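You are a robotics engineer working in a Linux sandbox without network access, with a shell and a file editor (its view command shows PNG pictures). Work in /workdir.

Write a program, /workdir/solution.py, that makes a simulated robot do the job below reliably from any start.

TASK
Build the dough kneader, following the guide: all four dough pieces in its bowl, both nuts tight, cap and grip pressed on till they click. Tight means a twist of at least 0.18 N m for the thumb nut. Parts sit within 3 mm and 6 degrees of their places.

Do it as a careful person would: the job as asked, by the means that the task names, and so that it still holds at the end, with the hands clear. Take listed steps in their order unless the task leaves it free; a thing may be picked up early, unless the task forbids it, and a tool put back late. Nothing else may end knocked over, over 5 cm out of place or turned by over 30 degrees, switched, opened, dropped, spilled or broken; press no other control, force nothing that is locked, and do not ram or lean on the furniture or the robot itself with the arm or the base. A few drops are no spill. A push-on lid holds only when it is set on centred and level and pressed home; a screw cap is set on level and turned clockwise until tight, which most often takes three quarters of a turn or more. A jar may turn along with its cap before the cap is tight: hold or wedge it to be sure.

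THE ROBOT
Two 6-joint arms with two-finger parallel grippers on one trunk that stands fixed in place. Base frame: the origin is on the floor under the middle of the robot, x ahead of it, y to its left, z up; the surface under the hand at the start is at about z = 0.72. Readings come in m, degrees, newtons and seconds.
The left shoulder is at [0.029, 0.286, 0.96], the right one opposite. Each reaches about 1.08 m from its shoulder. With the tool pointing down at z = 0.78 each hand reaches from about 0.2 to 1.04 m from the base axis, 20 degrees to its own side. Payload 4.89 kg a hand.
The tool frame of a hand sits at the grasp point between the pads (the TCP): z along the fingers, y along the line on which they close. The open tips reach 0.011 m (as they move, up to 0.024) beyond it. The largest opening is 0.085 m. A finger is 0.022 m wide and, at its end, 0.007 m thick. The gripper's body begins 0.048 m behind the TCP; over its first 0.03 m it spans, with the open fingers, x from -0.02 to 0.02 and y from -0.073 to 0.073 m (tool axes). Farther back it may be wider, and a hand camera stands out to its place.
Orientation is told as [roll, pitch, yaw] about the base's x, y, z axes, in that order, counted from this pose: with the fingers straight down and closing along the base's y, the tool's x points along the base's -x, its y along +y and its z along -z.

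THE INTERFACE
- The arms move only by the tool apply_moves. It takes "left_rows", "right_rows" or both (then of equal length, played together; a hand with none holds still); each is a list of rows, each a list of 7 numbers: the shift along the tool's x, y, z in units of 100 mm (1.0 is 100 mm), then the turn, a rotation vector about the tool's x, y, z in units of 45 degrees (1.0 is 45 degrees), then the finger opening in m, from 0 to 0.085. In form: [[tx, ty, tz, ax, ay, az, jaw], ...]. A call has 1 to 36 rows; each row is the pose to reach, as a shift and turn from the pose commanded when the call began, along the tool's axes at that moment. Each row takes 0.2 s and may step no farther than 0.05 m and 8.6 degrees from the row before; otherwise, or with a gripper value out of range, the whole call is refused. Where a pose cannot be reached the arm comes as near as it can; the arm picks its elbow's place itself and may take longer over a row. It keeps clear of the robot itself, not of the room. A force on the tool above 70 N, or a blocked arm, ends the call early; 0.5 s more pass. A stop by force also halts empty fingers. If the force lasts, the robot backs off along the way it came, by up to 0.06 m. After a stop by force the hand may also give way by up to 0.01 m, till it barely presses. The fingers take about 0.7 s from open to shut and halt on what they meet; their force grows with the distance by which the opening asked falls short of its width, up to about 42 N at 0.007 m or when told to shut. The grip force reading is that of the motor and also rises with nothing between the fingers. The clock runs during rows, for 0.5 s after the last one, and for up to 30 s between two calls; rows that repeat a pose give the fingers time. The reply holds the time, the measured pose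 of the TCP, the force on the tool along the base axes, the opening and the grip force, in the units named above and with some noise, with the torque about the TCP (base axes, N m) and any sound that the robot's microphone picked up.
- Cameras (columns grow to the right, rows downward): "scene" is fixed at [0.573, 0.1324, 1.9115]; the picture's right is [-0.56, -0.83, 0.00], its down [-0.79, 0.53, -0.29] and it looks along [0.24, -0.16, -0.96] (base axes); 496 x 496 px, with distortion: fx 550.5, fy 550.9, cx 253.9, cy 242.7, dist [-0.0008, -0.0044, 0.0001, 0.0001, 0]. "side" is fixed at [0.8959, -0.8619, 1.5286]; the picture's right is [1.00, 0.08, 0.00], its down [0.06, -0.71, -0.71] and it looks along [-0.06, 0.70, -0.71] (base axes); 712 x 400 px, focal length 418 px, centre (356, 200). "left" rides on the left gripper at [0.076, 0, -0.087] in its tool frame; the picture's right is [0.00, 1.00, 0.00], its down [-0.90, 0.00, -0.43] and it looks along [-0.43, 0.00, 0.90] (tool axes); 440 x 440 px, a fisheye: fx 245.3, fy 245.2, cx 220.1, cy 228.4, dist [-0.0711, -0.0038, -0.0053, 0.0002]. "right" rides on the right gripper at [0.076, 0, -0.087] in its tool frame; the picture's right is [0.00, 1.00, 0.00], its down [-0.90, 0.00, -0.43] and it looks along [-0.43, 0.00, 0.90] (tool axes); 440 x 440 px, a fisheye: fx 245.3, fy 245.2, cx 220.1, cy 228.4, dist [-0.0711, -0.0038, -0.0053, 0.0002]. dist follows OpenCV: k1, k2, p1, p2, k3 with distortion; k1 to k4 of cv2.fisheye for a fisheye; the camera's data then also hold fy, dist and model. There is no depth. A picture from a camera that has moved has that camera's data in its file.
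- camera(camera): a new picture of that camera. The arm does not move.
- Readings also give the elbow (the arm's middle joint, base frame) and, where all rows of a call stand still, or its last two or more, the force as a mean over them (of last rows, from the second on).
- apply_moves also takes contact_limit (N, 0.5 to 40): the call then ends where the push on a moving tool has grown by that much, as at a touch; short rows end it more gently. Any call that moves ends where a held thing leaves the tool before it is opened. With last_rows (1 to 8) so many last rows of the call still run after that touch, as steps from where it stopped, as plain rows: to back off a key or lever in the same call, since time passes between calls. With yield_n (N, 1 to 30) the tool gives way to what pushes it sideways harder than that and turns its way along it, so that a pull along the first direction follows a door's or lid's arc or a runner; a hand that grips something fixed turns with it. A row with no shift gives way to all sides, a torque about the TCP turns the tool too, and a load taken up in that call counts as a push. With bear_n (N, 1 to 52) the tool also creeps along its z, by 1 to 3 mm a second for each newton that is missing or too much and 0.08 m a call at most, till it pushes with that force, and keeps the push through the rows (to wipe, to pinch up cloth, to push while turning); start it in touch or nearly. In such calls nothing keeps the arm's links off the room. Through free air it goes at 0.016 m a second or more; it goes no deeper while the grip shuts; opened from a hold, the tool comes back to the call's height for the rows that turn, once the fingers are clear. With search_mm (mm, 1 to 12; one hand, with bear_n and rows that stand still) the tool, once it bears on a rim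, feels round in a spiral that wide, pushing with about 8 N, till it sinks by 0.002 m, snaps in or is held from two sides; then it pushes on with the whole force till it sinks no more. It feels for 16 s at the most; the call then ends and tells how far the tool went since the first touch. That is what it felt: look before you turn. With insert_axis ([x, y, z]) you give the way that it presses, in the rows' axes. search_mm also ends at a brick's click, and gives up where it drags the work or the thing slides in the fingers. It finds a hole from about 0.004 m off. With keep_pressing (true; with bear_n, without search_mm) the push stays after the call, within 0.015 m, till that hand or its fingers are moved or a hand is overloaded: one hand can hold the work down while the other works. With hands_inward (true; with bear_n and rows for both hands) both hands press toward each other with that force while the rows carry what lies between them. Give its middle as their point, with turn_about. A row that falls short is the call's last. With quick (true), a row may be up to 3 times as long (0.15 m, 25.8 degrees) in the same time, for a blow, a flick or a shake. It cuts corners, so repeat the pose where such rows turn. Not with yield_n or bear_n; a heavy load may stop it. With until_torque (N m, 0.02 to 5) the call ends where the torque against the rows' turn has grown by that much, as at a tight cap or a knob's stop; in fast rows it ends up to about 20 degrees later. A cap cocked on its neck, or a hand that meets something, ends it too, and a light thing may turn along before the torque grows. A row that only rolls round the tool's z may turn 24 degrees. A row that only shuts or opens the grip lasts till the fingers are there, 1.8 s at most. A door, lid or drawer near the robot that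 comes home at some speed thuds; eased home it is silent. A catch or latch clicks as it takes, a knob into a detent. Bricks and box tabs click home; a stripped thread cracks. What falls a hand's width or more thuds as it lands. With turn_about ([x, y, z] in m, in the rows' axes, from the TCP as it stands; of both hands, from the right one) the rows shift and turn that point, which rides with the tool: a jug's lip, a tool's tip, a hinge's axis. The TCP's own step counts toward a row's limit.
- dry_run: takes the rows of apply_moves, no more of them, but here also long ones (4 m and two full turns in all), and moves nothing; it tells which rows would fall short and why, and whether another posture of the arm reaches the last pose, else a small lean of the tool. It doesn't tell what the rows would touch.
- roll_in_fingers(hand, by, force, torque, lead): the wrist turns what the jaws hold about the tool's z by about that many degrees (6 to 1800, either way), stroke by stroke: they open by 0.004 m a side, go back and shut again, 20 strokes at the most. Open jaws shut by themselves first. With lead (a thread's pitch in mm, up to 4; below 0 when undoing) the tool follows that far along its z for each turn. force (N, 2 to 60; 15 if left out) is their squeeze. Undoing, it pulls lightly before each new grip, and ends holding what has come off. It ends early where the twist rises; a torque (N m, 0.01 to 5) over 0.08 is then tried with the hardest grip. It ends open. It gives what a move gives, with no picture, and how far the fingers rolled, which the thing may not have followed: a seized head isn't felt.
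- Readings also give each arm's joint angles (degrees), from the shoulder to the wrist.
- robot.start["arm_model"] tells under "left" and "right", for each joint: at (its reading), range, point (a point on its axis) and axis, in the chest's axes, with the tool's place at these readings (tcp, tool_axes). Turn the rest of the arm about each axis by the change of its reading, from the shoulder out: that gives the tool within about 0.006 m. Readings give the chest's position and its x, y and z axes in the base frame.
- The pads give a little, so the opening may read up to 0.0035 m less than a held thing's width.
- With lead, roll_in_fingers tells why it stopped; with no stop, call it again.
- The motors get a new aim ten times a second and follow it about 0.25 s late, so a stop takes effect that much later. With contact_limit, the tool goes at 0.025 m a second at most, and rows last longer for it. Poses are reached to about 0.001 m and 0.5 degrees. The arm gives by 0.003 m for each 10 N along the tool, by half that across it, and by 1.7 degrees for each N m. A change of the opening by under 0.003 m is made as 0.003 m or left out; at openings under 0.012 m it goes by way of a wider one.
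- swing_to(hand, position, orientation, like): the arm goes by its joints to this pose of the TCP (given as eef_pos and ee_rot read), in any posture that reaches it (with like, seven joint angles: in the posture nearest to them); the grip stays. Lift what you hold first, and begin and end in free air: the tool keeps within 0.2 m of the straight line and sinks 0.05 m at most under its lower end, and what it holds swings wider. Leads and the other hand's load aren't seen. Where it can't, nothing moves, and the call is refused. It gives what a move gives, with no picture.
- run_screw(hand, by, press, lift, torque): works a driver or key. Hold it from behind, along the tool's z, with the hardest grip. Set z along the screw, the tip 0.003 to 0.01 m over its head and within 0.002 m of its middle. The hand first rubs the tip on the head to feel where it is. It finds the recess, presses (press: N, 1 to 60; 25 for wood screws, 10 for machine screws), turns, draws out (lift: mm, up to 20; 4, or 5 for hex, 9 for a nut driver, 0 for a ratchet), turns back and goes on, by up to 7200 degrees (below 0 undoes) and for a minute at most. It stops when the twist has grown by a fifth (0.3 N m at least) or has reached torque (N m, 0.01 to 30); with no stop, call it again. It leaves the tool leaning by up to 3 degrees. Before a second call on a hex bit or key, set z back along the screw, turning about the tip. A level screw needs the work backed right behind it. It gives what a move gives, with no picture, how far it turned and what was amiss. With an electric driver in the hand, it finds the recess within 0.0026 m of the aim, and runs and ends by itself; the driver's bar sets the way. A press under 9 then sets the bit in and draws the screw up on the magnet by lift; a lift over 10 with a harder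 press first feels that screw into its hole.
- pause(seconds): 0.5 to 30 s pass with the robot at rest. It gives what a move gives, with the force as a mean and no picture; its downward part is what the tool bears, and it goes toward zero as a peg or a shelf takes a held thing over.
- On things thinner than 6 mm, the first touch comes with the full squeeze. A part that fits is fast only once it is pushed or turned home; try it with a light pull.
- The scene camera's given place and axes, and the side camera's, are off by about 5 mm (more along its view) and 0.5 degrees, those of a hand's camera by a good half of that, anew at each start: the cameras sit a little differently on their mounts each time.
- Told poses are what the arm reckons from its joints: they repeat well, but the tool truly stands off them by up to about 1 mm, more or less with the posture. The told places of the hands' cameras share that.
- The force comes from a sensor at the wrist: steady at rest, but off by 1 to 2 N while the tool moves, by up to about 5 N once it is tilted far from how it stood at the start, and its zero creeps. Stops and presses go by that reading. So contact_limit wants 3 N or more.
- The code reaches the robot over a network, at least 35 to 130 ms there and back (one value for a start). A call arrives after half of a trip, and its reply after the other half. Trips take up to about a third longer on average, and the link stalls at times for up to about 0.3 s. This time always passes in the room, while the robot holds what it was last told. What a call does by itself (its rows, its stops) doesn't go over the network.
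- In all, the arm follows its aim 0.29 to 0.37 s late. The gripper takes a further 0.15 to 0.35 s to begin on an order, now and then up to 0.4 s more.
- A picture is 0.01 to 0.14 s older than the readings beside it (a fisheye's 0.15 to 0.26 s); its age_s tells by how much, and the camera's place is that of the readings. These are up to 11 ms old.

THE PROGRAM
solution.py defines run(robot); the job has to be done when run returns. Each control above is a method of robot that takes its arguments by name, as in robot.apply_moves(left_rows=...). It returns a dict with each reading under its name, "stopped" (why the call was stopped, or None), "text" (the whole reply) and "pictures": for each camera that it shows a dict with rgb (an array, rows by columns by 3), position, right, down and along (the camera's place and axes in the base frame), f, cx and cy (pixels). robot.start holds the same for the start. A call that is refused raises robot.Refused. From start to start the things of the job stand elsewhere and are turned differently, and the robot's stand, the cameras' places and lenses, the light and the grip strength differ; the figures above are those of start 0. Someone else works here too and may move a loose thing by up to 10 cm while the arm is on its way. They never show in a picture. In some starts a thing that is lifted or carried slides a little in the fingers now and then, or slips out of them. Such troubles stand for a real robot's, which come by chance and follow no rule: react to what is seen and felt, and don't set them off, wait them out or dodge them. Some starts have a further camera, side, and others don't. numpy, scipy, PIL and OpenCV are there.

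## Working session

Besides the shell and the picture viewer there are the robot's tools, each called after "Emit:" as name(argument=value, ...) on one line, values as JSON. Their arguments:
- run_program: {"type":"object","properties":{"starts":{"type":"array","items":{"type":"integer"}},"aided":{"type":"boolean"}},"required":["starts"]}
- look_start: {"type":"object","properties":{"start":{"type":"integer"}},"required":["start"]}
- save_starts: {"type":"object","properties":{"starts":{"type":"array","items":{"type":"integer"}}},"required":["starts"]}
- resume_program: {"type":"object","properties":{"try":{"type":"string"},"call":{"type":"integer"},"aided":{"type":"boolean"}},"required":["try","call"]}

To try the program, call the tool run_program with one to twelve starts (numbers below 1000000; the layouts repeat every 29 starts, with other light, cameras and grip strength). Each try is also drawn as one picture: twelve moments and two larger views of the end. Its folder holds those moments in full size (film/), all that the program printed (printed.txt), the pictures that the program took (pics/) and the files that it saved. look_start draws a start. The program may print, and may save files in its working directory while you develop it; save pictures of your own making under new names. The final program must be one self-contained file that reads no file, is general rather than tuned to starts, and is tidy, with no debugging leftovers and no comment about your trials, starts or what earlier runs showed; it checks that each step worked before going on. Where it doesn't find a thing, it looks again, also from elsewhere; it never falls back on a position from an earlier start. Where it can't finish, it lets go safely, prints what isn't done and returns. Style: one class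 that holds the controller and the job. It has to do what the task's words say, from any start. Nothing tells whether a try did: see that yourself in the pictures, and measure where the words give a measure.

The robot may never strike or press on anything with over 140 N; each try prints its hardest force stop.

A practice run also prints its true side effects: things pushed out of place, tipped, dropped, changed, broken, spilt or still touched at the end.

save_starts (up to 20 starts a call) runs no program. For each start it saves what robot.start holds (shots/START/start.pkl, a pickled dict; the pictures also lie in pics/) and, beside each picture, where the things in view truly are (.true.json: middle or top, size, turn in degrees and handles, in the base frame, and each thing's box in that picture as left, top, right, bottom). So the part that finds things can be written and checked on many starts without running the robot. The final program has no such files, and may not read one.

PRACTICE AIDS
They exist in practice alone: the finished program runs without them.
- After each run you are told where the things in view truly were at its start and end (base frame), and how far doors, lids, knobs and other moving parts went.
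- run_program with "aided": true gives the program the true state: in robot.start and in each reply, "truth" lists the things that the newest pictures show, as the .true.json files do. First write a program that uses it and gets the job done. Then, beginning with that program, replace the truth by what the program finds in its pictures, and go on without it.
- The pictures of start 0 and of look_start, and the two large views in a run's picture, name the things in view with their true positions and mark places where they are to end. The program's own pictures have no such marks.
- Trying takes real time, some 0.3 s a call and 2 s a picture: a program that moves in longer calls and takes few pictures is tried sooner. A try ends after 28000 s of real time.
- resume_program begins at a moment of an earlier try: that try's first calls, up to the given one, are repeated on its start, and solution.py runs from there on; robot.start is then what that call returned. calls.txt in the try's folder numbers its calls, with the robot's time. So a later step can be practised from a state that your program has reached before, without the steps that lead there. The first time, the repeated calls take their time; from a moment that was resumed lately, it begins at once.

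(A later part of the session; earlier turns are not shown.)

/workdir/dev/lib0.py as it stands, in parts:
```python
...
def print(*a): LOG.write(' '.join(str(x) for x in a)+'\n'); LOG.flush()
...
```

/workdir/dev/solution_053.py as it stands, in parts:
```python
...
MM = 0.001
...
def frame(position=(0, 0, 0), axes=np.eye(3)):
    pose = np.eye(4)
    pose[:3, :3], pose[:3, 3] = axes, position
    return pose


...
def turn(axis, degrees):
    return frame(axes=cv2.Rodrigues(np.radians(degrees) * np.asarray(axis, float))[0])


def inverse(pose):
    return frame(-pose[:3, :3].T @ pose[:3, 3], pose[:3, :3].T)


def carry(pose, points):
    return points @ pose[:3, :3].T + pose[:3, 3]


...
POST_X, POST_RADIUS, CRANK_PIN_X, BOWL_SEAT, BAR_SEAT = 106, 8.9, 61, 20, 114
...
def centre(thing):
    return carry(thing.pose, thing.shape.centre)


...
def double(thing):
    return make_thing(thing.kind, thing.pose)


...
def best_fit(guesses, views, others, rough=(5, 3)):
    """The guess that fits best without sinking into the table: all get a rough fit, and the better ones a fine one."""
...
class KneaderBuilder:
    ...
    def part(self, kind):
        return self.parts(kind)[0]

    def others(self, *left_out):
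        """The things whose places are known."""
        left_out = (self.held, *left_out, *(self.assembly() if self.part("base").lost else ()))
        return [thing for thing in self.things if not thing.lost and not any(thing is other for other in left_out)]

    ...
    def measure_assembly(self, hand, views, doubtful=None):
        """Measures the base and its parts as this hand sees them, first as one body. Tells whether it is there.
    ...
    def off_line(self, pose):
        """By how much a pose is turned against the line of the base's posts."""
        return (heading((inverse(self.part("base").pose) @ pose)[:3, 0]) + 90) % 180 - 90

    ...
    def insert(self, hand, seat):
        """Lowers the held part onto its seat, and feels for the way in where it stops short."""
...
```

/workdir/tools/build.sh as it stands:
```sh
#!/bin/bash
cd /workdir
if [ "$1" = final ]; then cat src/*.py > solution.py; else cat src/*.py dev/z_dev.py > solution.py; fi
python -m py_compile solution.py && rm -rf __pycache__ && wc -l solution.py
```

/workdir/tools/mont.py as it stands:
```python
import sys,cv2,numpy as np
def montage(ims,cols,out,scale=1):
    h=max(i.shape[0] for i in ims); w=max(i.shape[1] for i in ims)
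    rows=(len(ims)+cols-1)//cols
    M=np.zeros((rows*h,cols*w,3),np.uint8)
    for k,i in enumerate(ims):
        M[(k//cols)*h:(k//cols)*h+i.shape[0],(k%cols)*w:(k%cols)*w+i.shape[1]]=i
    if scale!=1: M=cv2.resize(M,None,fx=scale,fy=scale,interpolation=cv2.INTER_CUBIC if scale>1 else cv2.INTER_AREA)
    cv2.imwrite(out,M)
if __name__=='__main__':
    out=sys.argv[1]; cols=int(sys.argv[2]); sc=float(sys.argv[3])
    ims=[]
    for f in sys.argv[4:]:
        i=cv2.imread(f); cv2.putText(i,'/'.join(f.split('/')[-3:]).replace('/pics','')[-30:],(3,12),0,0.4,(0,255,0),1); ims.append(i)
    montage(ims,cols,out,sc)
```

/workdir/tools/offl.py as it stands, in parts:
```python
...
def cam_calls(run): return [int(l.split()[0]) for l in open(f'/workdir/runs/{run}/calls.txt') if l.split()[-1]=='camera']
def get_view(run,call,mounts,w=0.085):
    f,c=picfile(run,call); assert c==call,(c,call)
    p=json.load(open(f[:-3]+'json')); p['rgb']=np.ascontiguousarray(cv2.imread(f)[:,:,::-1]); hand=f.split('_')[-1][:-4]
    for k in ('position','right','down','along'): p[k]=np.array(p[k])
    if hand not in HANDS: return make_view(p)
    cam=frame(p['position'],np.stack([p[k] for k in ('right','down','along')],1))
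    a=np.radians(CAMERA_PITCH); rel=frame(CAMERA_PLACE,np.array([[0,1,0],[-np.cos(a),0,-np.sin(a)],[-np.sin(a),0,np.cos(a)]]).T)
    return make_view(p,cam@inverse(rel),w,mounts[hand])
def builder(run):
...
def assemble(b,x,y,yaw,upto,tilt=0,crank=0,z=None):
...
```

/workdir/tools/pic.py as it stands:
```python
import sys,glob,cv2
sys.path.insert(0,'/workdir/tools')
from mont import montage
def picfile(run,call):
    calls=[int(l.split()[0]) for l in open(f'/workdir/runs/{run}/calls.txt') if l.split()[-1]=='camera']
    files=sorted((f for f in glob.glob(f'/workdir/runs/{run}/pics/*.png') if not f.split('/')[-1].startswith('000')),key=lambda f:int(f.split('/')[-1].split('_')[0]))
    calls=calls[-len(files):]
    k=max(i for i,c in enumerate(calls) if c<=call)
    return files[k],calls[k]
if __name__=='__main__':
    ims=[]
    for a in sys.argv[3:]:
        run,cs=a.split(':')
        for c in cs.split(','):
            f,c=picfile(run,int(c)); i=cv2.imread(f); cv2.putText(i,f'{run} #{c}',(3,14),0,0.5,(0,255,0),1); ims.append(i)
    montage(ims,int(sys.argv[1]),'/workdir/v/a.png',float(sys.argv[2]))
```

View /workdir/v/a.png

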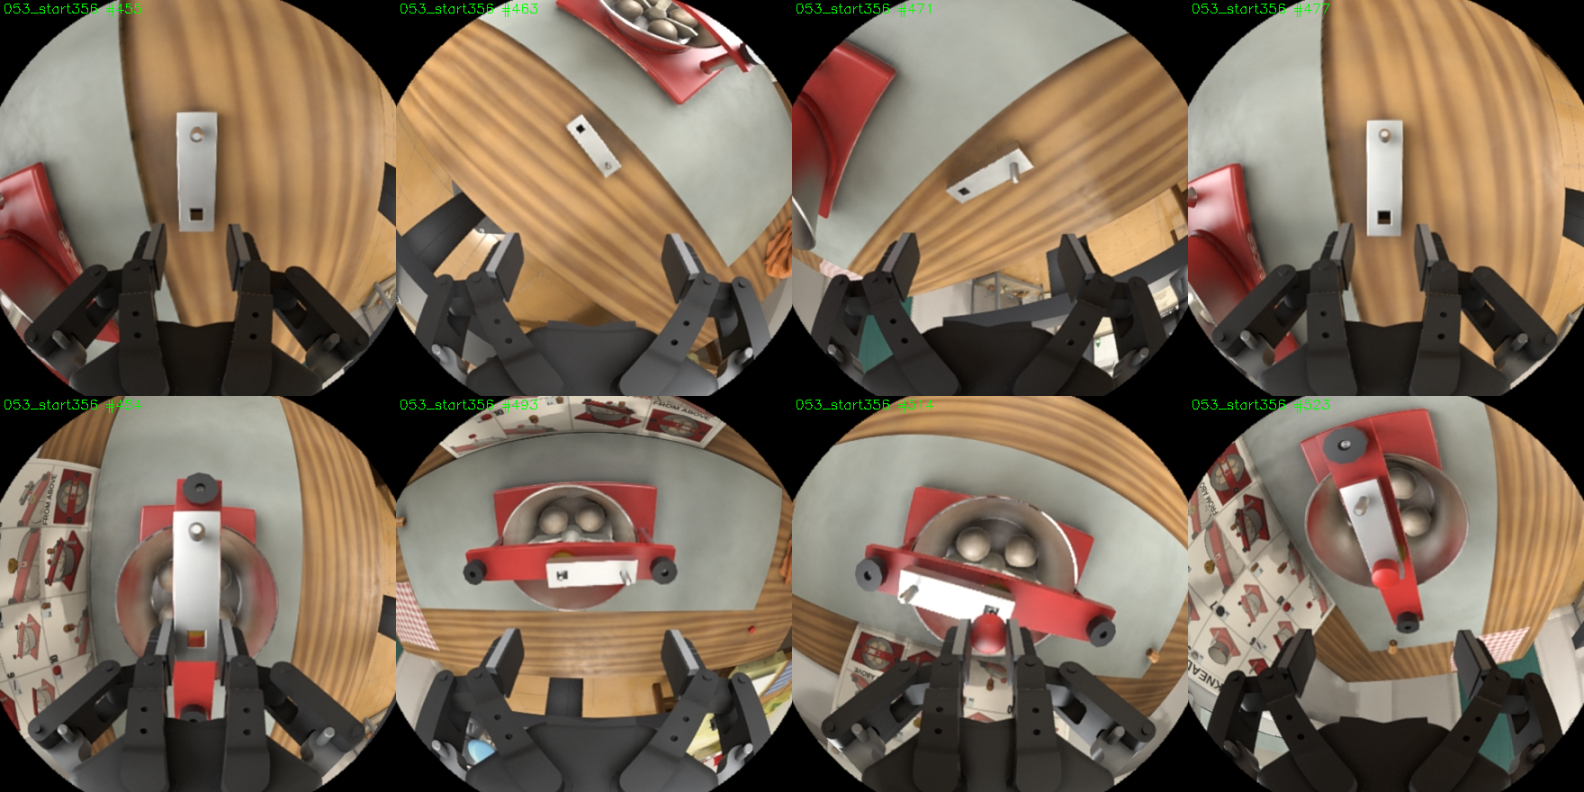

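Emit:
resume_program(try="053_start356", call=462)

```text
start 356: the program ran to its end; ended at 1403 s after 0 calls; force stops 1, the hardest at 89 N; side effects: none; picture: runs/054_start356/film.png
truly, at the start (base frame, m): kneader base middle [0.822, -0.1, 0.798], turned -90.0 degrees; kneader bowl middle [0.882, 0.155, 0.769], turned -90.0 degrees; dough paddle middle [0.917, -0.325, 0.797], turned -90.0 degrees; dough piece middle [0.597, 0.275, 0.736], turned -139.0 degrees; dough piece middle [0.751, 0.294, 0.745], turned -134.0 degrees; dough piece middle [0.629, 0.099, 0.736], turned 88.0 degrees; dough piece middle [0.698, -0.245, 0.745], turned 98.0 degrees; cross bar middle [0.805, -0.466, 0.735], turned -104.0 degrees; brass bush middle [0.713, -0.538, 0.739], turned -2.0 degrees; crank arm middle [0.615, -0.189, 0.738], turned -97.0 degrees; thumb nut middle [0.97, -0.455, 0.738], turned 6.0 degrees; thumb nut middle [0.983, -0.346, 0.738], turned -150.0 degrees; red cap middle [0.585, -0.577, 0.727], turned 81.0 degrees; wooden grip middle [0.902, 0.306, 0.741], turned -104.0 degrees
truly, at the end (base frame, m): kneader base middle [0.822, -0.1, 0.798], turned -90.0 degrees; kneader bowl middle [0.821, -0.101, 0.789], turned -61.0 degrees; dough paddle middle [0.822, -0.1, 0.821], turned -88.0 degrees; dough piece middle [0.848, -0.075, 0.769], turned 119.0 degrees; dough piece middle [0.799, -0.129, 0.769], turned -106.0 degrees; dough piece middle [0.792, -0.072, 0.769], turned 68.0 degrees; dough piece middle [0.852, -0.127, 0.769], turned 67.0 degrees; cross bar middle [0.823, -0.099, 0.849], turned -90.0 degrees; brass bush middle [0.823, -0.1, 0.854], turned 44.0 degrees; crank arm middle [0.616, -0.189, 0.738],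 turned -98.0 degrees; thumb nut middle [0.822, -0.206, 0.864], turned 8.0 degrees; thumb nut middle [0.822, 0.006, 0.864], turned -159.0 degrees; red cap middle [0.585, -0.577, 0.727], turned 81.0 degrees; wooden grip middle [0.908, 0.304, 0.741], turned -25.0 degrees; grey work board middle [0.822, -0.1, 0.724], turned -90.0 degrees; napkin middle [0.611, 0.489, 0.72], its own corners [[0.478, 0.625, 0.721], [0.474, 0.365, 0.721], [0.737, 0.358, 0.721], [0.741, 0.618, 0.722]], 100% lying open
truly, parts that move: kitchen scale tare button slides from 0 (shut) to 2 (open) mm: -0 at the start, -0 to -0 on the way, -0 at the end
time_s: 1402.7
left_eef_pos: [0.4496, 0.5203, 1.0498]
left_ee_rot: [-0.1, 0.4, 0.1]
left_ft_force: [0.1, -0.5, -0.4]
left_mean force: [0.09, -0.67, -0.46]
left_torque: [0.11, 0.02, -0.01]
left_gripper_width: 0.0851
left_finger_force: 0.0
left_joint angles: [-33.8, -14.0, 0.0, 115.8, 101.4, 90.1, -33.7]
left_elbow: [-0.0211, 0.3569, 1.3719]
right_eef_pos: [0.5867, -0.2174, 0.9269]
right_ee_rot: [-0.1, 4.4, -134.9]
right_ft_force: [0.9, -0.2, -0.1]
right_mean force: [0.78, -0.27, -0.02]
right_torque: [0.05, 0.13, -0.01]
right_gripper_width: 0.0851
right_finger_force: 0.1
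right_joint angles: [6.1, 13.7, 0.0, 108.8, 125.9, 87.2, 141.0]
right_elbow: [0.1589, -0.4021, 1.3731]
right joints allow a turn about the tool's z of: [30.0, -310.0]
chest position: [0.0, 0.0001, 0.9601]
chest axes: [[1.0, 0.0, 0.0], [0.0, 1.0, 0.0], [0.0, 0.0, 1.0]]
stops so far: 1, the hardest at 89 N
```

```bash
cd /workdir && cp dev/solution_053.py solution.py
```

```text
(no output)
```

```bash
cd /workdir && tools/build.sh
```

```text
2383 solution.py
```

Emit:
resume_program(try="053_start356", call=0)

```text
refused: call: 1 to 616 in that try
```

```bash
cd /workdir && cp dev/solution_053.py solution.py && ls runs | tail -2
```

```text
053_start358
054_start356
```

```bash
cd /workdir && ls runs/053_start356/pics | head -20; head -8 runs/053_start356/calls.txt
```

```text
000_left.json
000_left.png
000_right.json
000_right.png
000_scene.json
000_scene.png
000_side.json
000_side.png
001_scene.json
001_scene.png
002_right.json
002_right.png
003_left.json
003_left.png
004_side.json
004_side.png
008_left.json
008_left.png
012_left.json
012_left.png
1 0.1 s camera
2 0.2 s camera
3 0.3 s camera
4 0.5 s camera
5 2.9 s apply_moves
6 7.8 s apply_moves
7 7.9 s camera
8 12.8 s apply_moves
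```

```bash
cd /workdir && cat > /tmp/from1.py <<'E'
class FromCallOne:
    def __init__(self, robot):
        self.robot, self.first = robot, robot.start
        self.start = dict(robot.start, pictures=dict.fromkeys(("scene", "right", "left", "side")))
    def camera(self, camera):
        if self.first:
            reply, self.first = self.first, None
            return reply
        return self.robot.camera(camera=camera)
    def __getattr__(self, name):
        return getattr(self.robot, name)

_run = run
def run(robot):
    _run(FromCallOne(robot))
E
tools/build.sh && (echo; echo; cat /tmp/from1.py) >> solution.py && python -m py_compile solution.py && rm -rf __pycache__
```

```text
2383 solution.py
```

Emit:
resume_program(try="053_start356", call=1)

```text
start 356: the program ran to its end; ended at 1642 s after 563 calls; force stops 0; side effects: none; picture: runs/055_start356/film.png
truly, at the start (base frame, m): kneader base middle [0.822, -0.1, 0.798], turned -90.0 degrees; kneader bowl middle [0.882, 0.155, 0.769], turned -90.0 degrees; dough paddle middle [0.917, -0.325, 0.797], turned -90.0 degrees; dough piece middle [0.597, 0.275, 0.736], turned -139.0 degrees; dough piece middle [0.751, 0.294, 0.745], turned -134.0 degrees; dough piece middle [0.629, 0.099, 0.736], turned 88.0 degrees; dough piece middle [0.698, -0.245, 0.745], turned 98.0 degrees; cross bar middle [0.805, -0.466, 0.735], turned -104.0 degrees; brass bush middle [0.713, -0.538, 0.739], turned -2.0 degrees; crank arm middle [0.615, -0.189, 0.738], turned -97.0 degrees; thumb nut middle [0.97, -0.455, 0.738], turned 6.0 degrees; thumb nut middle [0.983, -0.346, 0.738], turned -150.0 degrees; red cap middle [0.585, -0.577, 0.727], turned 81.0 degrees; wooden grip middle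 [0.902, 0.306, 0.741], turned -104.0 degrees
truly, at the end (base frame, m): kneader base middle [0.822, -0.1, 0.798], turned -90.0 degrees; kneader bowl middle [0.821, -0.1, 0.789], turned -63.0 degrees; dough paddle middle [0.822, -0.101, 0.821], turned -90.0 degrees; dough piece middle [0.845, -0.075, 0.769], turned 124.0 degrees; dough piece middle [0.799, -0.128, 0.769], turned -102.0 degrees; dough piece middle [0.793, -0.071, 0.769], turned 47.0 degrees; dough piece middle [0.845, -0.132, 0.769], turned 61.0 degrees; cross bar middle [0.823, -0.1, 0.849], turned -90.0 degrees; brass bush middle [0.823, -0.101, 0.854], turned 11.0 degrees; crank arm middle [0.823, -0.132, 0.883], turned -89.0 degrees; thumb nut middle [0.822, -0.206, 0.864], turned 12.0 degrees; thumb nut middle [0.822, 0.006, 0.864], turned -139.0 degrees; red cap middle [0.822, -0.102, 0.889], turned 158.0 degrees; wooden grip middle [0.823, -0.163, 0.901], turned 165.0 degrees; napkin middle [0.611, 0.489, 0.72], its own corners [[0.478, 0.625, 0.721], [0.474, 0.365, 0.721], [0.737, 0.358, 0.721], [0.741, 0.618, 0.722]], 100% lying open; kitchen scale tare button middle [0.225, -0.689, 0.779], slid to -0.0 (shut 0.0, open 0.002)
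truly, parts that move: kitchen scale tare button slides from 0 (shut) to 2 (open) mm: -0 at the start, -0 to -0 on the way, -0 at the end
The kneader is built.
```

```bash
cd /workdir && cp dev/solution_053.py solution.py && d=$(ls -d runs/* | tail -1) && echo $d && grep -n -i -E "STOP|SETBACK" $d/log.txt | grep -v -i -E "contact|touch" | cut -c1-330
```

```text
runs/055_start356
406:   # 342 948s hand=right by=720 lead=1.25 torque=0.26 [822.6 6.4 882.3] [-0.6, 1.9, 15.5] F [0.6, -0.2, 0.1] T [0.03, 0.06, -0.02] w 43.1 f 0.1 STOP the twist at the wrist rose to the torque asked for fingers rolled: 691.0 | strokes: 7
459:   # 383 1212s hand=right by=720 lead=1.25 torque=0.26 [821.4 -205.9 879.6] [-0.4, 1.5, -9.5] F [0.6, 0.3, 0.2] T [-0.05, 0.06, -0.01] w 40.7 f 0.1 STOP the twist at the wrist rose to the torque asked for fingers rolled: 0.0 | strokes: 2
```

```bash
cd /workdir && cmp solution.py dev/solution_053.py && echo same; grep "^==" runs/055_start356/log.txt | cut -c1-60; python - <<'E'
import difflib
def L(r):
    c=[l.split() for l in open(f'/workdir/runs/{r}/calls.txt')]
    return [(int(x[0]),float(x[1]),round(float(x[1])-(float(c[i-1][1]) if i else 0),1),x[-1][:3]) for i,x in enumerate(c)]
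a,b=L('053_start356'),L('055_start356')
sm=difflib.SequenceMatcher(None,[x[3] for x in a],[x[3] for x in b],autojunk=False)
for op,i0,i1,j0,j1 in sm.get_opcodes():
    if op!='equal': print(op,'053',a[i0][0] if i0<len(a) else None,a[min(i0,len(a)-1)][1],[(x[3],x[2]) for x in a[i0:i1]],'| 055',b[min(j0,len(b)-1)][0],[(x[3],x[2]) for x in b[j0:j1]])
E
```

```text
same
== find_parts  call 0 t 0 cpu 0 pics 0
== set_up_base  call 54 t 108 cpu 68 pics 24
== advance bowl call 60 t 151 cpu 73 pics 27
== advance bowl call 88 t 218 cpu 79 pics 35
== advance paddle call 94 t 227 cpu 80 pics 38
== advance paddle call 121 t 298 cpu 87 pics 46
== advance dough call 127 t 311 cpu 89 pics 49
== advance dough call 158 t 376 cpu 94 pics 57
== advance dough call 166 t 394 cpu 98 pics 60
== advance dough call 190 t 444 cpu 99 pics 65
== advance dough call 197 t 460 cpu 103 pics 68
== advance dough call 222 t 516 cpu 104 pics 73
== advance dough call 229 t 531 cpu 107 pics 76
== advance dough call 265 t 610 cpu 111 pics 84
== advance bar call 272 t 625 cpu 114 pics 87
== advance bar call 293 t 678 cpu 118 pics 92
== advance nut call 299 t 691 cpu 120 pics 95
== advance nut call 320 t 738 cpu 124 pics 100
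== advance nut call 344 t 951 cpu 127 pics 105
== advance nut call 352 t 971 cpu 129 pics 108
== advance nut call 385 t 1215 cpu 135 pics 116
== advance bush call 391 t 1227 cpu 137 pics 119
== advance bush call 411 t 1274 cpu 141 pics 124
== advance crank call 417 t 1285 cpu 143 pics 127
== advance crank call 439 t 1335 cpu 150 pics 132
== advance cap call 445 t 1347 cpu 152 pics 135
== advance cap call 469 t 1404 cpu 154 pics 140
== advance cap call 484 t 1442 cpu 157 pics 143
== advance grip call 490 t 1453 cpu 159 pics 146
== advance grip call 513 t 1511 cpu 162 pics 151
== advance grip call 534 t 1560 cpu 164 pics 156
== advance grip call 557 t 1622 cpu 167 pics 159
delete 053 130 320.1 [('cam', 0.1), ('app', 1.9), ('app', 4.4), ('app', 1.5), ('app', 2.0), ('app', 1.7), ('app', 2.2), ('cam', 0.1), ('app', 3.0), ('app', 1.7), ('app', 4.2), ('app', 1.9), ('app', 1.9), ('app', 3.7), ('cam', 0.0), ('app', 4.1), ('cam', 0.0), ('app', 4.8), ('cam', 0.1), ('app', 6.7), ('app', 2.1)] | 055 130 []
delete 053 176 419.9 [('pau', 1.2), ('app', 2.2), ('app', 1.7), ('app', 2.0), ('app', 1.9), ('app', 4.9), ('app', 1.3), ('cam', 0.1), ('app', 4.9), ('app', 3.3), ('cam', 0.1), ('app', 2.6), ('cam', 0.1), ('app', 7.1), ('cam', 0.1), ('app', 3.6), ('cam', 0.1), ('app', 3.8), ('cam', 0.1), ('app', 2.8), ('cam', 0.1), ('app', 1.8), ('app', 2.9), ('app', 1.4), ('app', 1.9), ('pau', 1.1), ('pau', 1.1), ('pau', 1.1), ('app', 1.9), ('app', 2.0), ('pau', 1.1), ('pau', 1.1), ('pau', 1.0), ('app', 1.8), ('app', 4.6), ('cam', 0.1)] | 055 155 []
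replace 053 241 555.9 [('pau', 1.1), ('pau', 1.1)] | 055 184 [('cam', 0.1), ('app', 5.3)]
insert 053 245 564.7 [] | 055 188 [('app', 1.9), ('app', 2.0), ('app', 1.9), ('app', 4.7), ('cam', 0.1), ('app', 2.6), ('cam', 0.1), ('app', 4.8), ('app', 3.4), ('cam', 0.1), ('app', 7.3), ('cam', 0.1), ('app', 4.9), ('cam', 0.1), ('app', 5.0), ('cam', 0.1)]
insert 053 250 575.7 [] | 055 209 [('app', 1.9), ('pau', 1.1), ('pau', 1.1), ('pau', 1.1), ('app', 1.7), ('pau', 1.2), ('app', 4.8), ('cam', 0.0), ('app', 5.3), ('app', 2.1), ('app', 2.0), ('pau', 1.1)]
insert 053 308 709.6 [] | 055 279 [('app', 8.3)]
delete 053 371 1015.0 [('rol', 12.7)] | 055 343 []
delete 053 409 1108.8 [('app', 7.3)] | 055 380 []
delete 053 442 1355.6 [('app', 3.7), ('cam', 0.1), ('app', 3.8), ('cam', 0.0), ('app', 4.1), ('cam', 0.1), ('app', 4.8), ('cam', 0.1), ('app', 3.6), ('cam', 0.2), ('app', 4.0), ('cam', 0.1), ('app', 9.7), ('cam', 0.1), ('app', 1.8), ('app', 1.9), ('app', 1.6), ('app', 1.9), ('app', 1.5), ('app', 4.9), ('app', 2.8), ('cam', 0.1)] | 055 412 []
```

```bash
cd /workdir && sed -n 100,462p runs/053_start356/calls.txt | awk 'NR>1{printf "%s:%.1f%s ", $1,$2-p,(substr($4,1,1)=="a"?"":substr($4,1,1))} {p=$2} END{print ""}'; cat > solution.py <<'E'
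def run(robot):
    print("\n".join(l for l in robot.start["text"].splitlines() if not l.startswith(("chest", "left_j", "right_j", "left_elb", "right_elb"))))
E
cp solution.py /tmp/stub.py
```

```text
101:0.1c 102:8.3 103:0.1c 104:4.0 105:0.1c 106:4.8 107:0.1c 108:6.5 109:0.1c 110:1.8 111:4.1 112:1.4 113:1.9 114:1.8 115:4.7 116:0.1c 117:3.1 118:1.8 119:4.0 120:2.0 121:2.1 122:4.0 123:0.1c 124:4.0 125:0.1c 126:4.8 127:0.1c 128:6.6 129:1.4 130:0.1c 131:1.9 132:4.4 133:1.5 134:2.0 135:1.7 136:2.2 137:0.1c 138:3.0 139:1.7 140:4.2 141:1.9 142:1.9 143:3.7 144:0.0c 145:4.1 146:0.0c 147:4.8 148:0.1c 149:6.7 150:2.1 151:4.2 152:0.1c 153:4.2 154:0.1c 155:3.6 156:0.1c 157:5.1 158:0.1c 159:2.7 160:0.2c 161:2.6 162:0.1c 163:4.9 164:0.1c 165:2.0 166:2.9 167:1.3 168:2.0 169:1.1p 170:1.1p 171:1.1p 172:1.7 173:3.8 174:0.1c 175:5.4 176:1.2p 177:2.2 178:1.7 179:2.0 180:1.9 181:4.9 182:1.3 183:0.1c 184:4.9 185:3.3 186:0.1c 187:2.6 188:0.1c 189:7.1 190:0.1c 191:3.6 192:0.1c 193:3.8 194:0.1c 195:2.8 196:0.1c 197:1.8 198:2.9 199:1.4 200:1.9 201:1.1p 202:1.1p 203:1.1p 204:1.9 205:2.0 206:1.1p 207:1.1p 208:1.0p 209:1.8 210:4.6 211:0.1c 212:5.2 213:2.2 214:1.9 215:1.9 216:2.0 217:4.9 218:0.1c 219:2.6 220:0.1c 221:4.8 222:3.3 223:0.1c 224:7.4 225:0.1c 226:4.8 227:0.1c 228:5.0 229:0.1c 230:4.8 231:0.0c 232:1.8 233:3.0 234:1.5 235:2.2 236:1.0p 237:1.1p 238:1.1p 239:2.0 240:2.1 241:1.1p 242:1.1p 243:1.1p 244:1.8 245:4.8 246:0.1c 247:5.1 248:2.1 249:2.0 250:1.7 251:2.0 252:4.4 253:0.1c 254:2.6 255:0.1c 256:4.8 257:3.3 258:0.1c 259:8.7 260:1.5 261:3.6 262:0.1c 263:3.8 264:0.1c 265:3.6 266:0.1c 267:3.5 268:0.1c 269:4.0 270:0.1c 271:4.8 272:0.1c 273:7.0 274:0.1c 275:2.0 276:2.7 277:1.6 278:1.9 279:1.1p 280:1.1p 281:1.1p 282:2.0 283:2.1 284:1.1p 285:1.1p 286:1.1p 287:1.7 288:3.8 289:0.1c 290:5.2 291:2.2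 292:1.9 293:2.0 294:2.1 295:4.5 296:0.1c 297:3.7 298:0.1c 299:4.8 300:1.3 301:0.1c 302:6.9 303:0.0c 304:3.7 305:0.1c 306:4.0 307:0.1c 308:8.0 309:0.1c 310:2.1 311:1.7 312:1.6 313:2.1 314:1.8 315:4.8 316:0.1c 317:1.4 318:1.8 319:7.9 320:2.0 321:1.5 322:4.3 323:0.1c 324:4.0 325:0.1c 326:4.0 327:0.1c 328:6.9 329:0.0c 330:4.9 331:1.5 332:0.1c 333:3.8 334:0.1c 335:7.0 336:0.1c 337:2.5 338:2.2 339:1.5 340:2.2 341:1.9 342:3.7 343:0.1c 344:1.2 345:2.2 346:1.7 347:1.9 348:1.8 349:3.8 350:0.1c 351:3.8 352:0.1c 353:3.8 354:0.1c 355:5.7 356:0.1c 357:1.7 358:2.2 359:1.5 360:2.4 361:1.7 362:4.8 363:1.3 364:0.1c 365:1.4 366:1.7 367:2.0 368:54.6r 369:55.2r 370:55.8r 371:12.7r 372:1.5 373:1.7 374:4.9 375:1.7 376:5.0 377:0.1c 378:4.0 379:0.1c 380:3.8 381:0.1c 382:7.0 383:1.3 384:4.6 385:0.1c 386:4.8 387:0.1c 388:3.8 389:0.1c 390:5.3 391:0.1c 392:4.0 393:0.1c 394:4.9 395:0.1c 396:6.8 397:1.8 398:0.1c 399:1.9 400:2.2 401:1.5 402:2.2 403:1.7 404:4.0 405:0.1c 406:1.3 407:1.8 408:1.9 409:7.3 410:55.2r 411:56.8r 412:55.5r 413:13.0r 414:1.6 415:1.7 416:3.9 417:0.0c 418:3.9 419:0.0c 420:3.9 421:0.0c 422:5.3 423:0.1c 424:3.6 425:0.1c 426:3.8 427:0.1c 428:6.6 429:0.1c 430:2.0 431:1.7 432:1.5 433:2.0 434:1.7 435:4.8 436:0.1c 437:1.4 438:1.7 439:7.5 440:2.0 441:1.5 442:3.7 443:0.1c 444:3.8 445:0.0c 446:4.1 447:0.1c 448:4.8 449:0.1c 450:3.6 451:0.2c 452:4.0 453:0.1c 454:9.7 455:0.1c 456:1.8 457:1.9 458:1.6 459:1.9 460:1.5 461:4.9 462:2.8 
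```

Emit:
resume_program(try="053_start356", call=300)

```text
start 356: the program ran to its end; ended at 687 s after 0 calls; force stops 0; side effects: none; picture: runs/056_start356/film.png
truly, at the start (base frame, m): kneader base middle [0.822, -0.1, 0.798], turned -90.0 degrees; kneader bowl middle [0.882, 0.155, 0.769], turned -90.0 degrees; dough paddle middle [0.917, -0.325, 0.797], turned -90.0 degrees; dough piece middle [0.597, 0.275, 0.736], turned -139.0 degrees; dough piece middle [0.751, 0.294, 0.745], turned -134.0 degrees; dough piece middle [0.629, 0.099, 0.736], turned 88.0 degrees; dough piece middle [0.698, -0.245, 0.745], turned 98.0 degrees; cross bar middle [0.805, -0.466, 0.735], turned -104.0 degrees; brass bush middle [0.713, -0.538, 0.739], turned -2.0 degrees; crank arm middle [0.615, -0.189, 0.738], turned -97.0 degrees; thumb nut middle [0.97, -0.455, 0.738], turned 6.0 degrees; thumb nut middle [0.983, -0.346, 0.738], turned -150.0 degrees; red cap middle [0.585, -0.577, 0.727], turned 81.0 degrees; wooden grip middle [0.902, 0.306, 0.741], turned -104.0 degrees
truly, at the end (base frame, m): kneader base middle [0.822, -0.1, 0.798], turned -90.0 degrees; kneader bowl middle [0.821, -0.101, 0.789], turned -61.0 degrees; dough paddle middle [0.821, -0.1, 0.821], turned -88.0 degrees; dough piece middle [0.848, -0.075, 0.769], turned 119.0 degrees; dough piece middle [0.798, -0.129, 0.769], turned -106.0 degrees; dough piece middle [0.792, -0.072, 0.769], turned 69.0 degrees; dough piece middle [0.852, -0.127, 0.769], turned 67.0 degrees; cross bar middle [0.805, -0.466, 0.735], turned -104.0 degrees; brass bush middle [0.713, -0.538, 0.739], turned -2.0 degrees; crank arm middle [0.615, -0.189, 0.738], turned -97.0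 degrees; thumb nut middle [0.97, -0.455, 0.738], turned 6.0 degrees; thumb nut middle [0.983, -0.346, 0.738], turned -150.0 degrees; red cap middle [0.585, -0.577, 0.727], turned 81.0 degrees; wooden grip middle [0.908, 0.304, 0.741], turned -25.0 degrees; grey work board middle [0.822, -0.1, 0.724], turned -90.0 degrees; kneader guide middle [1.086, -0.1, 0.853], turned -90.0 degrees
truly, parts that move: kitchen scale tare button slides from 0 (shut) to 2 (open) mm: -0 at the start, -0 to -0 on the way, -0 at the end
time_s: 686.7
left_eef_pos: [0.4504, 0.5197, 1.0508]
left_ee_rot: [-0.1, 0.3, 0.3]
left_ft_force: [0.2, -0.6, 0.0]
left_mean force: [0.19, -0.5, 0.07]
left_torque: [0.11, 0.03, 0.0]
left_gripper_width: 0.0851
left_finger_force: 0.0
right_eef_pos: [0.8246, -0.1065, 0.9743]
right_ee_rot: [0.0, 4.3, 134.9]
right_ft_force: [0.0, -0.1, 0.2]
right_mean force: [-0.13, 0.01, 0.26]
right_torque: [0.03, -0.01, -0.01]
right_gripper_width: 0.0851
right_finger_force: 0.1
right joints allow a turn about the tool's z of: [290.0, -50.0]
```

```bash
cd /workdir && cp dev/solution_053.py solution.py
```

```text
(no output)
```

```bash
cd /workdir && cp /tmp/stub.py solution.py
```

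```text
(no output)
```

Emit:
resume_program(try="053_start356", call=367)

```text
start 356: the program ran to its end; ended at 836 s after 0 calls; force stops 0; side effects: none; picture: runs/057_start356/film.png
truly, at the start (base frame, m): kneader base middle [0.822, -0.1, 0.798], turned -90.0 degrees; kneader bowl middle [0.882, 0.155, 0.769], turned -90.0 degrees; dough paddle middle [0.917, -0.325, 0.797], turned -90.0 degrees; dough piece middle [0.597, 0.275, 0.736], turned -139.0 degrees; dough piece middle [0.751, 0.294, 0.745], turned -134.0 degrees; dough piece middle [0.629, 0.099, 0.736], turned 88.0 degrees; dough piece middle [0.698, -0.245, 0.745], turned 98.0 degrees; cross bar middle [0.805, -0.466, 0.735], turned -104.0 degrees; brass bush middle [0.713, -0.538, 0.739], turned -2.0 degrees; crank arm middle [0.615, -0.189, 0.738], turned -97.0 degrees; thumb nut middle [0.97, -0.455, 0.738], turned 6.0 degrees; thumb nut middle [0.983, -0.346, 0.738], turned -150.0 degrees; red cap middle [0.585, -0.577, 0.727], turned 81.0 degrees; wooden grip middle [0.902, 0.306, 0.741], turned -104.0 degrees
truly, at the end (base frame, m): kneader base middle [0.822, -0.1, 0.798], turned -90.0 degrees; kneader bowl middle [0.821, -0.101, 0.789], turned -61.0 degrees; dough paddle middle [0.821, -0.1, 0.821], turned -88.0 degrees; dough piece middle [0.848, -0.075, 0.769], turned 119.0 degrees; dough piece middle [0.798, -0.129, 0.769], turned -106.0 degrees; dough piece middle [0.792, -0.072, 0.769], turned 69.0 degrees; dough piece middle [0.852, -0.127, 0.769], turned 67.0 degrees; cross bar middle [0.823, -0.099, 0.849], turned -90.0 degrees; brass bush middle [0.713, -0.538, 0.739], turned -2.0 degrees; crank arm middle [0.615, -0.189, 0.738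], turned -97.0 degrees; thumb nut middle [0.97, -0.455, 0.738], turned 6.0 degrees; thumb nut middle [0.671, -0.312, 0.738], turned 167.0 degrees; red cap middle [0.585, -0.577, 0.727], turned 81.0 degrees; wooden grip middle [0.908, 0.304, 0.741], turned -25.0 degrees; grey work board middle [0.822, -0.1, 0.724], turned -90.0 degrees; orange t-shirt middle [0.843, -0.696, 0.752], its own corners (two of the hem, then the upper outer ends) [[0.764, -0.7, 0.721], [0.836, -0.692, 0.721], [0.892, -0.794, 0.721], [0.788, -0.619, 0.721]], the middle of its top edge [0.927, -0.718, 0.725], 21% lying open
time_s: 835.4
left_eef_pos: [0.4505, 0.5199, 1.0508]
left_ee_rot: [-0.1, 0.3, 0.3]
left_ft_force: [0.8, -0.6, -0.1]
left_torque: [0.13, 0.08, 0.01]
left_gripper_width: 0.0851
left_finger_force: 0.1
right_eef_pos: [0.7003, -0.3713, 0.8462]
right_ee_rot: [0.4, 0.7, -15.2]
right_ft_force: [0.2, -0.1, 0.6]
right_torque: [0.02, 0.0, 0.01]
right_gripper_width: 0.0
right_finger_force: 28.0
right joints allow a turn about the tool's z of: [160.0, -180.0]
```

```bash
cd /workdir && cp dev/solution_053.py solution.py && python tools/pic.py 4 0.9 053_start356:309,316,336,343,356,364,398,405
```

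```text
(no output)
```

View /workdir/v/a.png

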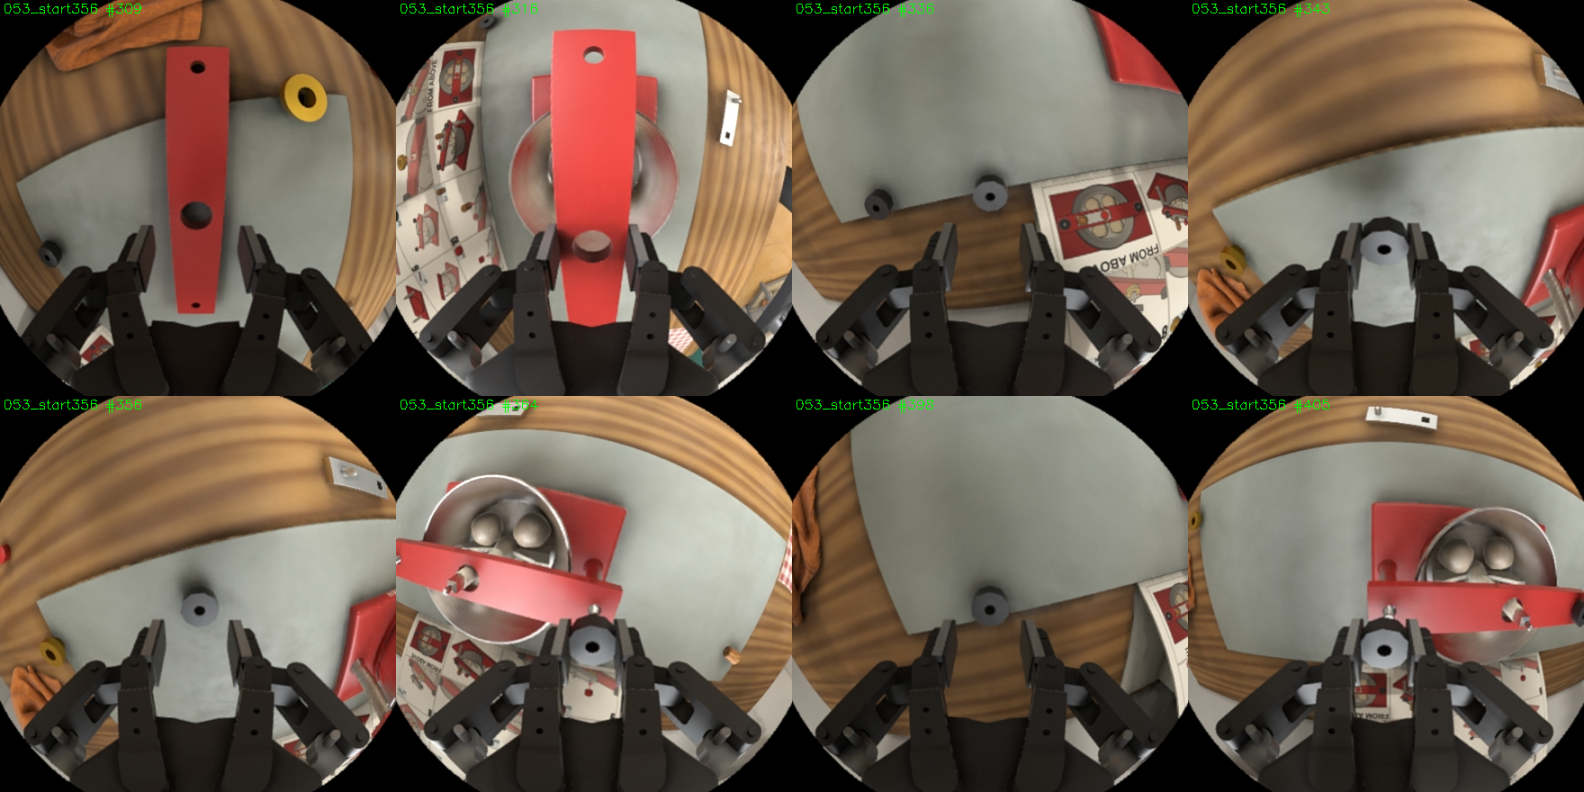

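```bash
cd /workdir && cp /tmp/stub.py solution.py
```

```text
(no output)
```

Emit:
resume_program(try="053_start356", call=460)

```text
start 356: the program ran to its end; ended at 1061 s after 0 calls; force stops 2, the hardest at 244 N; side effects: none; picture: runs/058_start356/film.png
truly, at the start (base frame, m): kneader base middle [0.822, -0.1, 0.798], turned -90.0 degrees; kneader bowl middle [0.882, 0.155, 0.769], turned -90.0 degrees; dough paddle middle [0.917, -0.325, 0.797], turned -90.0 degrees; dough piece middle [0.597, 0.275, 0.736], turned -139.0 degrees; dough piece middle [0.751, 0.294, 0.745], turned -134.0 degrees; dough piece middle [0.629, 0.099, 0.736], turned 88.0 degrees; dough piece middle [0.698, -0.245, 0.745], turned 98.0 degrees; cross bar middle [0.805, -0.466, 0.735], turned -104.0 degrees; brass bush middle [0.713, -0.538, 0.739], turned -2.0 degrees; crank arm middle [0.615, -0.189, 0.738], turned -97.0 degrees; thumb nut middle [0.97, -0.455, 0.738], turned 6.0 degrees; thumb nut middle [0.983, -0.346, 0.738], turned -150.0 degrees; red cap middle [0.585, -0.577, 0.727], turned 81.0 degrees; wooden grip middle [0.902, 0.306, 0.741], turned -104.0 degrees
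truly, at the end (base frame, m): kneader base middle [0.822, -0.1, 0.798], turned -90.0 degrees; kneader bowl middle [0.821, -0.101, 0.789], turned -61.0 degrees; dough paddle middle [0.821, -0.1, 0.821], turned -88.0 degrees; dough piece middle [0.848, -0.075, 0.769], turned 119.0 degrees; dough piece middle [0.798, -0.129, 0.769], turned -106.0 degrees; dough piece middle [0.792, -0.072, 0.769], turned 69.0 degrees; dough piece middle [0.852, -0.127, 0.769], turned 67.0 degrees; cross bar middle [0.823, -0.099, 0.849], turned -90.0 degrees; brass bush middle [0.713, -0.538, 0.739], turned -2.0 degrees; crank arm middle [0.615, -0.189, 0.738], turned -97.0 degrees; thumb nut middle [0.97, -0.455, 0.738], turned 6.0 degrees; thumb nut middle [0.671, -0.312, 0.738], turned 167.0 degrees; red cap middle [0.585, -0.577, 0.727], turned 81.0 degrees; wooden grip middle [0.908, 0.304, 0.741], turned -25.0 degrees; kitchen scale tare button middle [0.225, -0.689, 0.779], slid to -0.0 (shut 0.0, open 0.002); kitchen scale middle [0.28, -0.775, 0.769], turned 180.0 degrees
truly, parts that move: kitchen scale tare button slides from 0 (shut) to 2 (open) mm: -0 at the start, -0 to -0 on the way, -0 at the end
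time_s: 1060.9
left_eef_pos: [0.4499, 0.5205, 1.0498]
left_ee_rot: [-0.1, 0.4, 0.3]
left_ft_force: [0.9, -0.6, -0.3]
left_torque: [0.11, 0.12, -0.01]
left_gripper_width: 0.0851
left_finger_force: 0.1
right_eef_pos: [0.4127, -0.5558, 0.748]
right_ee_rot: [-2.2, -10.1, 21.4]
right_ft_force: [0.1, -0.8, -1.0]
right_torque: [0.14, -0.04, -0.01]
right_gripper_width: 0.0
right_finger_force: 0.0
right joints allow a turn about the tool's z of: [240.0, -100.0]
stops so far: 2, the hardest at 244 N
stopped in row 5 (right hand): the held thing left the tool; the commanded pose is now the measured one
```

```bash
cd /workdir && cp dev/solution_053.py solution.py
```

```text
(no output)
```

```bash
cd /workdir && cmp solution.py dev/solution_053.py && sed -n '/^def make_thing/,/^def /p;/^def double/,/^def /p;/^def settled/,/^def /p;/^def best_fit/,/^def /p;/^def fit(/,/^def /p' src/*.py; nproc
cat > /tmp/stray.py <<'E'
import sys; sys.path.insert(0,'/workdir/tools')
from offl import *
from multiprocessing import Pool
T={346:(0.822,-0.1,-90,(0.822,-0.102),(0.823,-0.163)),349:(0.546,-0.546,-135,(0.544,-0.547),(0.501,-0.59)),350:(0.761,-0.18,14,(0.762,-0.181),(0.822,-0.168)),
351:(0.822,-0.1,-90,(0.822,-0.1),(0.824,-0.161)),352:(0.753,-0.104,92,(0.754,-0.105),(0.759,-0.165)),353:(0.775,-0.119,-175,(0.778,-0.118),(0.838,-0.113)),
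354:(0.772,-0.1,-90,(0.773,-0.101),(0.774,-0.163)),355:(0.801,-0.165,-5,(0.802,-0.165),(0.863,-0.171)),356:(0.822,-0.1,-90,(0.822,-0.101),(0.823,-0.162)),
357:(0.839,-0.06,-75,(0.84,-0.061),(0.858,-0.12)),358:(0.545,-0.546,-135,(0.542,-0.548),(0.499,-0.592))}
def one(s):
    run=f'053_start{s}'; x,y,yaw,cap,grip=T[s]
    b=builder(run)
    for c in (0,1):
        assemble(b,x,y,yaw,'grip',crank=c)
        if np.linalg.norm(centre(b.part('grip'))[:2]-grip)<0.02: break
    views=[get_view(run,c,b.mounts) for c in cam_calls(run)[-3:]]
    b.measure_assembly('right',views); b.measure_assembly('right',views)
    base=b.part('base'); out=f'{s}'
    B=frame([x,y,0])@turn(Z,yaw)
    for k,t in (('cap',cap),('grip',grip)):
        f=best_fit([double(b.part(k))],views,b.others(b.part(k)))
        e=carry(inverse(base.pose),centre(f))[:2]*1000; te=carry(inverse(B),np.array([*t,0]))[:2]*1000
        if k=='grip': e[0]-=np.sign(e[0])*CRANK_PIN_X; te[0]-=np.sign(te[0])*CRANK_PIN_X
        out+=f' | {k} seen {np.round(e,1)} told {np.round(te,1)} m {f.match:.2f}'
    cr=inverse(base.pose)@b.part('crank').pose; pin=carry(cr,np.array([CRANK_PIN_X,0,0])*MM)[:2]*1000; pin[0]-=np.sign(pin[0])*CRANK_PIN_X
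    out+=f' | crank hub {np.round(cr[:2,3]*1000,1)} pin {np.round(pin,1)} yaw {b.off_line(b.part("crank").pose):.1f} dir {np.sign(cr[0,0]):.0f}'
    pickle.dump((b.mounts,{k:v for k,v in vars(b.board).items() if k!='shape'},[{k:v for k,v in vars(t).items() if k!='shape'} for t in b.things]),open(f'/tmp/end{s}.pkl','wb'))
    return out
if __name__=='__main__':
    with Pool(2) as P:
        for o in P.imap(one,T): print(o,flush=True)
E
python /tmp/stray.py
```

```text
def make_thing(kind, pose, lost=False):
    """A thing: where it is and which hand saw it, how well it matched, and how far the job has got with it."""
    return SimpleNamespace(kind=kind, shape=SHAPES[kind], pose=pose, hand=None, lost=lost, length=0.0, score=0.0,
                           match=0.0, least_match=FAINT_MATCH if kind == "dough" else LEAST_MATCH,
                           tried=[], missed=[], alarmed=False, doubted=False,
                           placed=False, stuck=False, fast=False, done=False)


def double(thing):
def double(thing):
    return make_thing(thing.kind, thing.pose)


def rated(thing, match):
def fit(thing, views, widths=(6, 3, 1.5, 1), others=(), freedom=np.eye(6), give=(0.01, 0.3), riders=()):
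    """Moves the thing, and its riders with it, till the edges lie on those of the pictures, and rates the match.

    `freedom` holds, as columns, the twists that it may make; `give` is the shift (m) and the turn
    (radians) that are plausible from where it starts.
    """
    stiffness = np.diag(np.repeat(give, 3) ** -2.0) * 20
    group, moved = (thing, *riders), np.zeros(6)
    for width in widths:
        shown = [(member, view, outline(member, camera_pose(view)[:3, 3], (*others, *group)))
                 for member in group for view in views]
        for _ in range(2):
            pivot, normal, pull = centre(thing), stiffness.copy(), -stiffness @ moved
            found = [terms for sight in shown if (terms := edge_terms(*sight, width))]
            for terms in found:
                slopes = twist_slopes(terms, pivot)
                weighted = slopes.T * terms.support ** 2 * terms.lengths / width
                normal += weighted @ slopes
                pull += weighted @ terms.offsets
            twist = freedom @ np.linalg.solve(freedom.T @ normal @ freedom, freedom.T @ pull)
            for member in group:
                member.pose = twisted(member.pose, twist, pivot)
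            moved += twist
    thing.length = sum(terms.lengths.sum() for terms in found)
    return rated(thing, sum(terms.support @ terms.lengths for terms in found) / max(thing.length, 20))


def calibrate(thing, views, widths, others=()):
def settled(thing, placed):
    """The thing's pose, upright where it stands nearly so on the floor, and a round one with its x level."""
    pose = thing.pose
    if thing.kind == "dough" or (not placed and thing.shape.radius < 0.03 and lean(pose) < 4):
        pose = aligned(pose, Z)
    if thing.kind in ROUND and 4 < lean(pose) < 176:
        pose = pose @ turn(Z, heading(pose[2, :2]) - 90)
    return frame(centre(thing) - carry(pose, thing.shape.centre)) @ pose


def board_colour(board, view):
def best_fit(guesses, views, others, rough=(5, 3)):
    """The guess that fits best without sinking into the table: all get a rough fit, and the better ones a fine one."""
    def fitted(guess, widths):
        fit(guess, views, widths, others)
        if lowest(guess) < TABLE_HEIGHT - 7 * MM:
            guess.match, guess.score = 0.0, -np.inf
        return guess

    guesses = sorted((fitted(guess, rough) for guess in guesses), key=lambda guess: -guess.score)
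    return max((fitted(guess, (2, 1)) for guess in guesses[:5]), key=lambda guess: guess.score)


def judged(find, board, views, others):
2
346 | cap seen [ 0.3 -0.2] told [2. 0.] m 0.54 | grip seen [0.6 0.5] told [2. 1.] m 0.51 | crank hub [-0.4  0.3] pin [-0.5  0.8] yaw 0.5 dir 1
349 | cap seen [-0.6  0.2] told [ 2.1 -0.7] m 0.61 | grip seen [0.2 0.2] told [ 1.9 -0.7] m 0.51 | crank hub [-1.   0.7] pin [-1.1  0.5] yaw -0.2 dir 1
350 | cap seen [1.1 0.6] told [ 0.7 -1.2] m 0.59 | grip seen [ 1.  -0.5] told [ 1.1 -3.1] m 0.58 | crank hub [-0.   0.3] pin [-0.1 -0.9] yaw -1.1 dir 1
351 | cap seen [-1.1  0.5] told [0. 0.] m 0.60 | grip seen [-0.9  1.4] told [0. 2.] m 0.50 | crank hub [-1.9  0.4] pin [-1.9  1.6] yaw 1.2 dir 1
352 | cap seen [-0.8 -0.8] told [-1. -1.] m 0.57 | grip seen [-0.5 -3.2] told [-0.2 -3.9] m 0.52 | crank hub [-0.1 -1.6] pin [-0.1 -2.7] yaw 1.1 dir -1
353 | cap seen [-1.3 -0.7] told [-3.1 -0.7] m 0.58 | grip seen [-1.4 -0.5] told [-2.3 -0.5] m 0.54 | crank hub [-0.5 -0.4] pin [-0.5 -0.7] yaw 0.3 dir -1
354 | cap seen [ 0.5 -0. ] told [1. 1.] m 0.61 | grip seen [0.8 1. ] told [2. 2.] m 0.59 | crank hub [-0.2  0.5] pin [-0.2  1. ] yaw 0.5 dir 1
355 | cap seen [1.2 0.7] told [1.  0.1] m 0.59 | grip seen [0.9 0.7] told [ 1.3 -0.6] m 0.55 | crank hub [0.1 0.8] pin [0.1 0.9] yaw 0.1 dir 1
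356 | cap seen [-0.6  0.4] told [1. 0.] m 0.59 | grip seen [-0.1  0.4] told [1. 1.] m 0.51 | crank hub [-1.1  0.6] pin [-1.1  0.9] yaw 0.3 dir 1
357 | cap seen [0.2 1.2] told [1.2 0.7] m 0.60 | grip seen [0.2 2.9] told [1.9 2.8] m 0.52 | crank hub [-0.3  1.7] pin [-0.3  2.5] yaw 0.8 dir 1
358 | cap seen [3.2 0.2] told [ 3.5 -0.7] m 0.56 | grip seen [3.4 0.8] told [4.1 0. ] m 0.59 | crank hub [-1.   0.7] pin [-1.   0.5] yaw -0.2 dir 1
```

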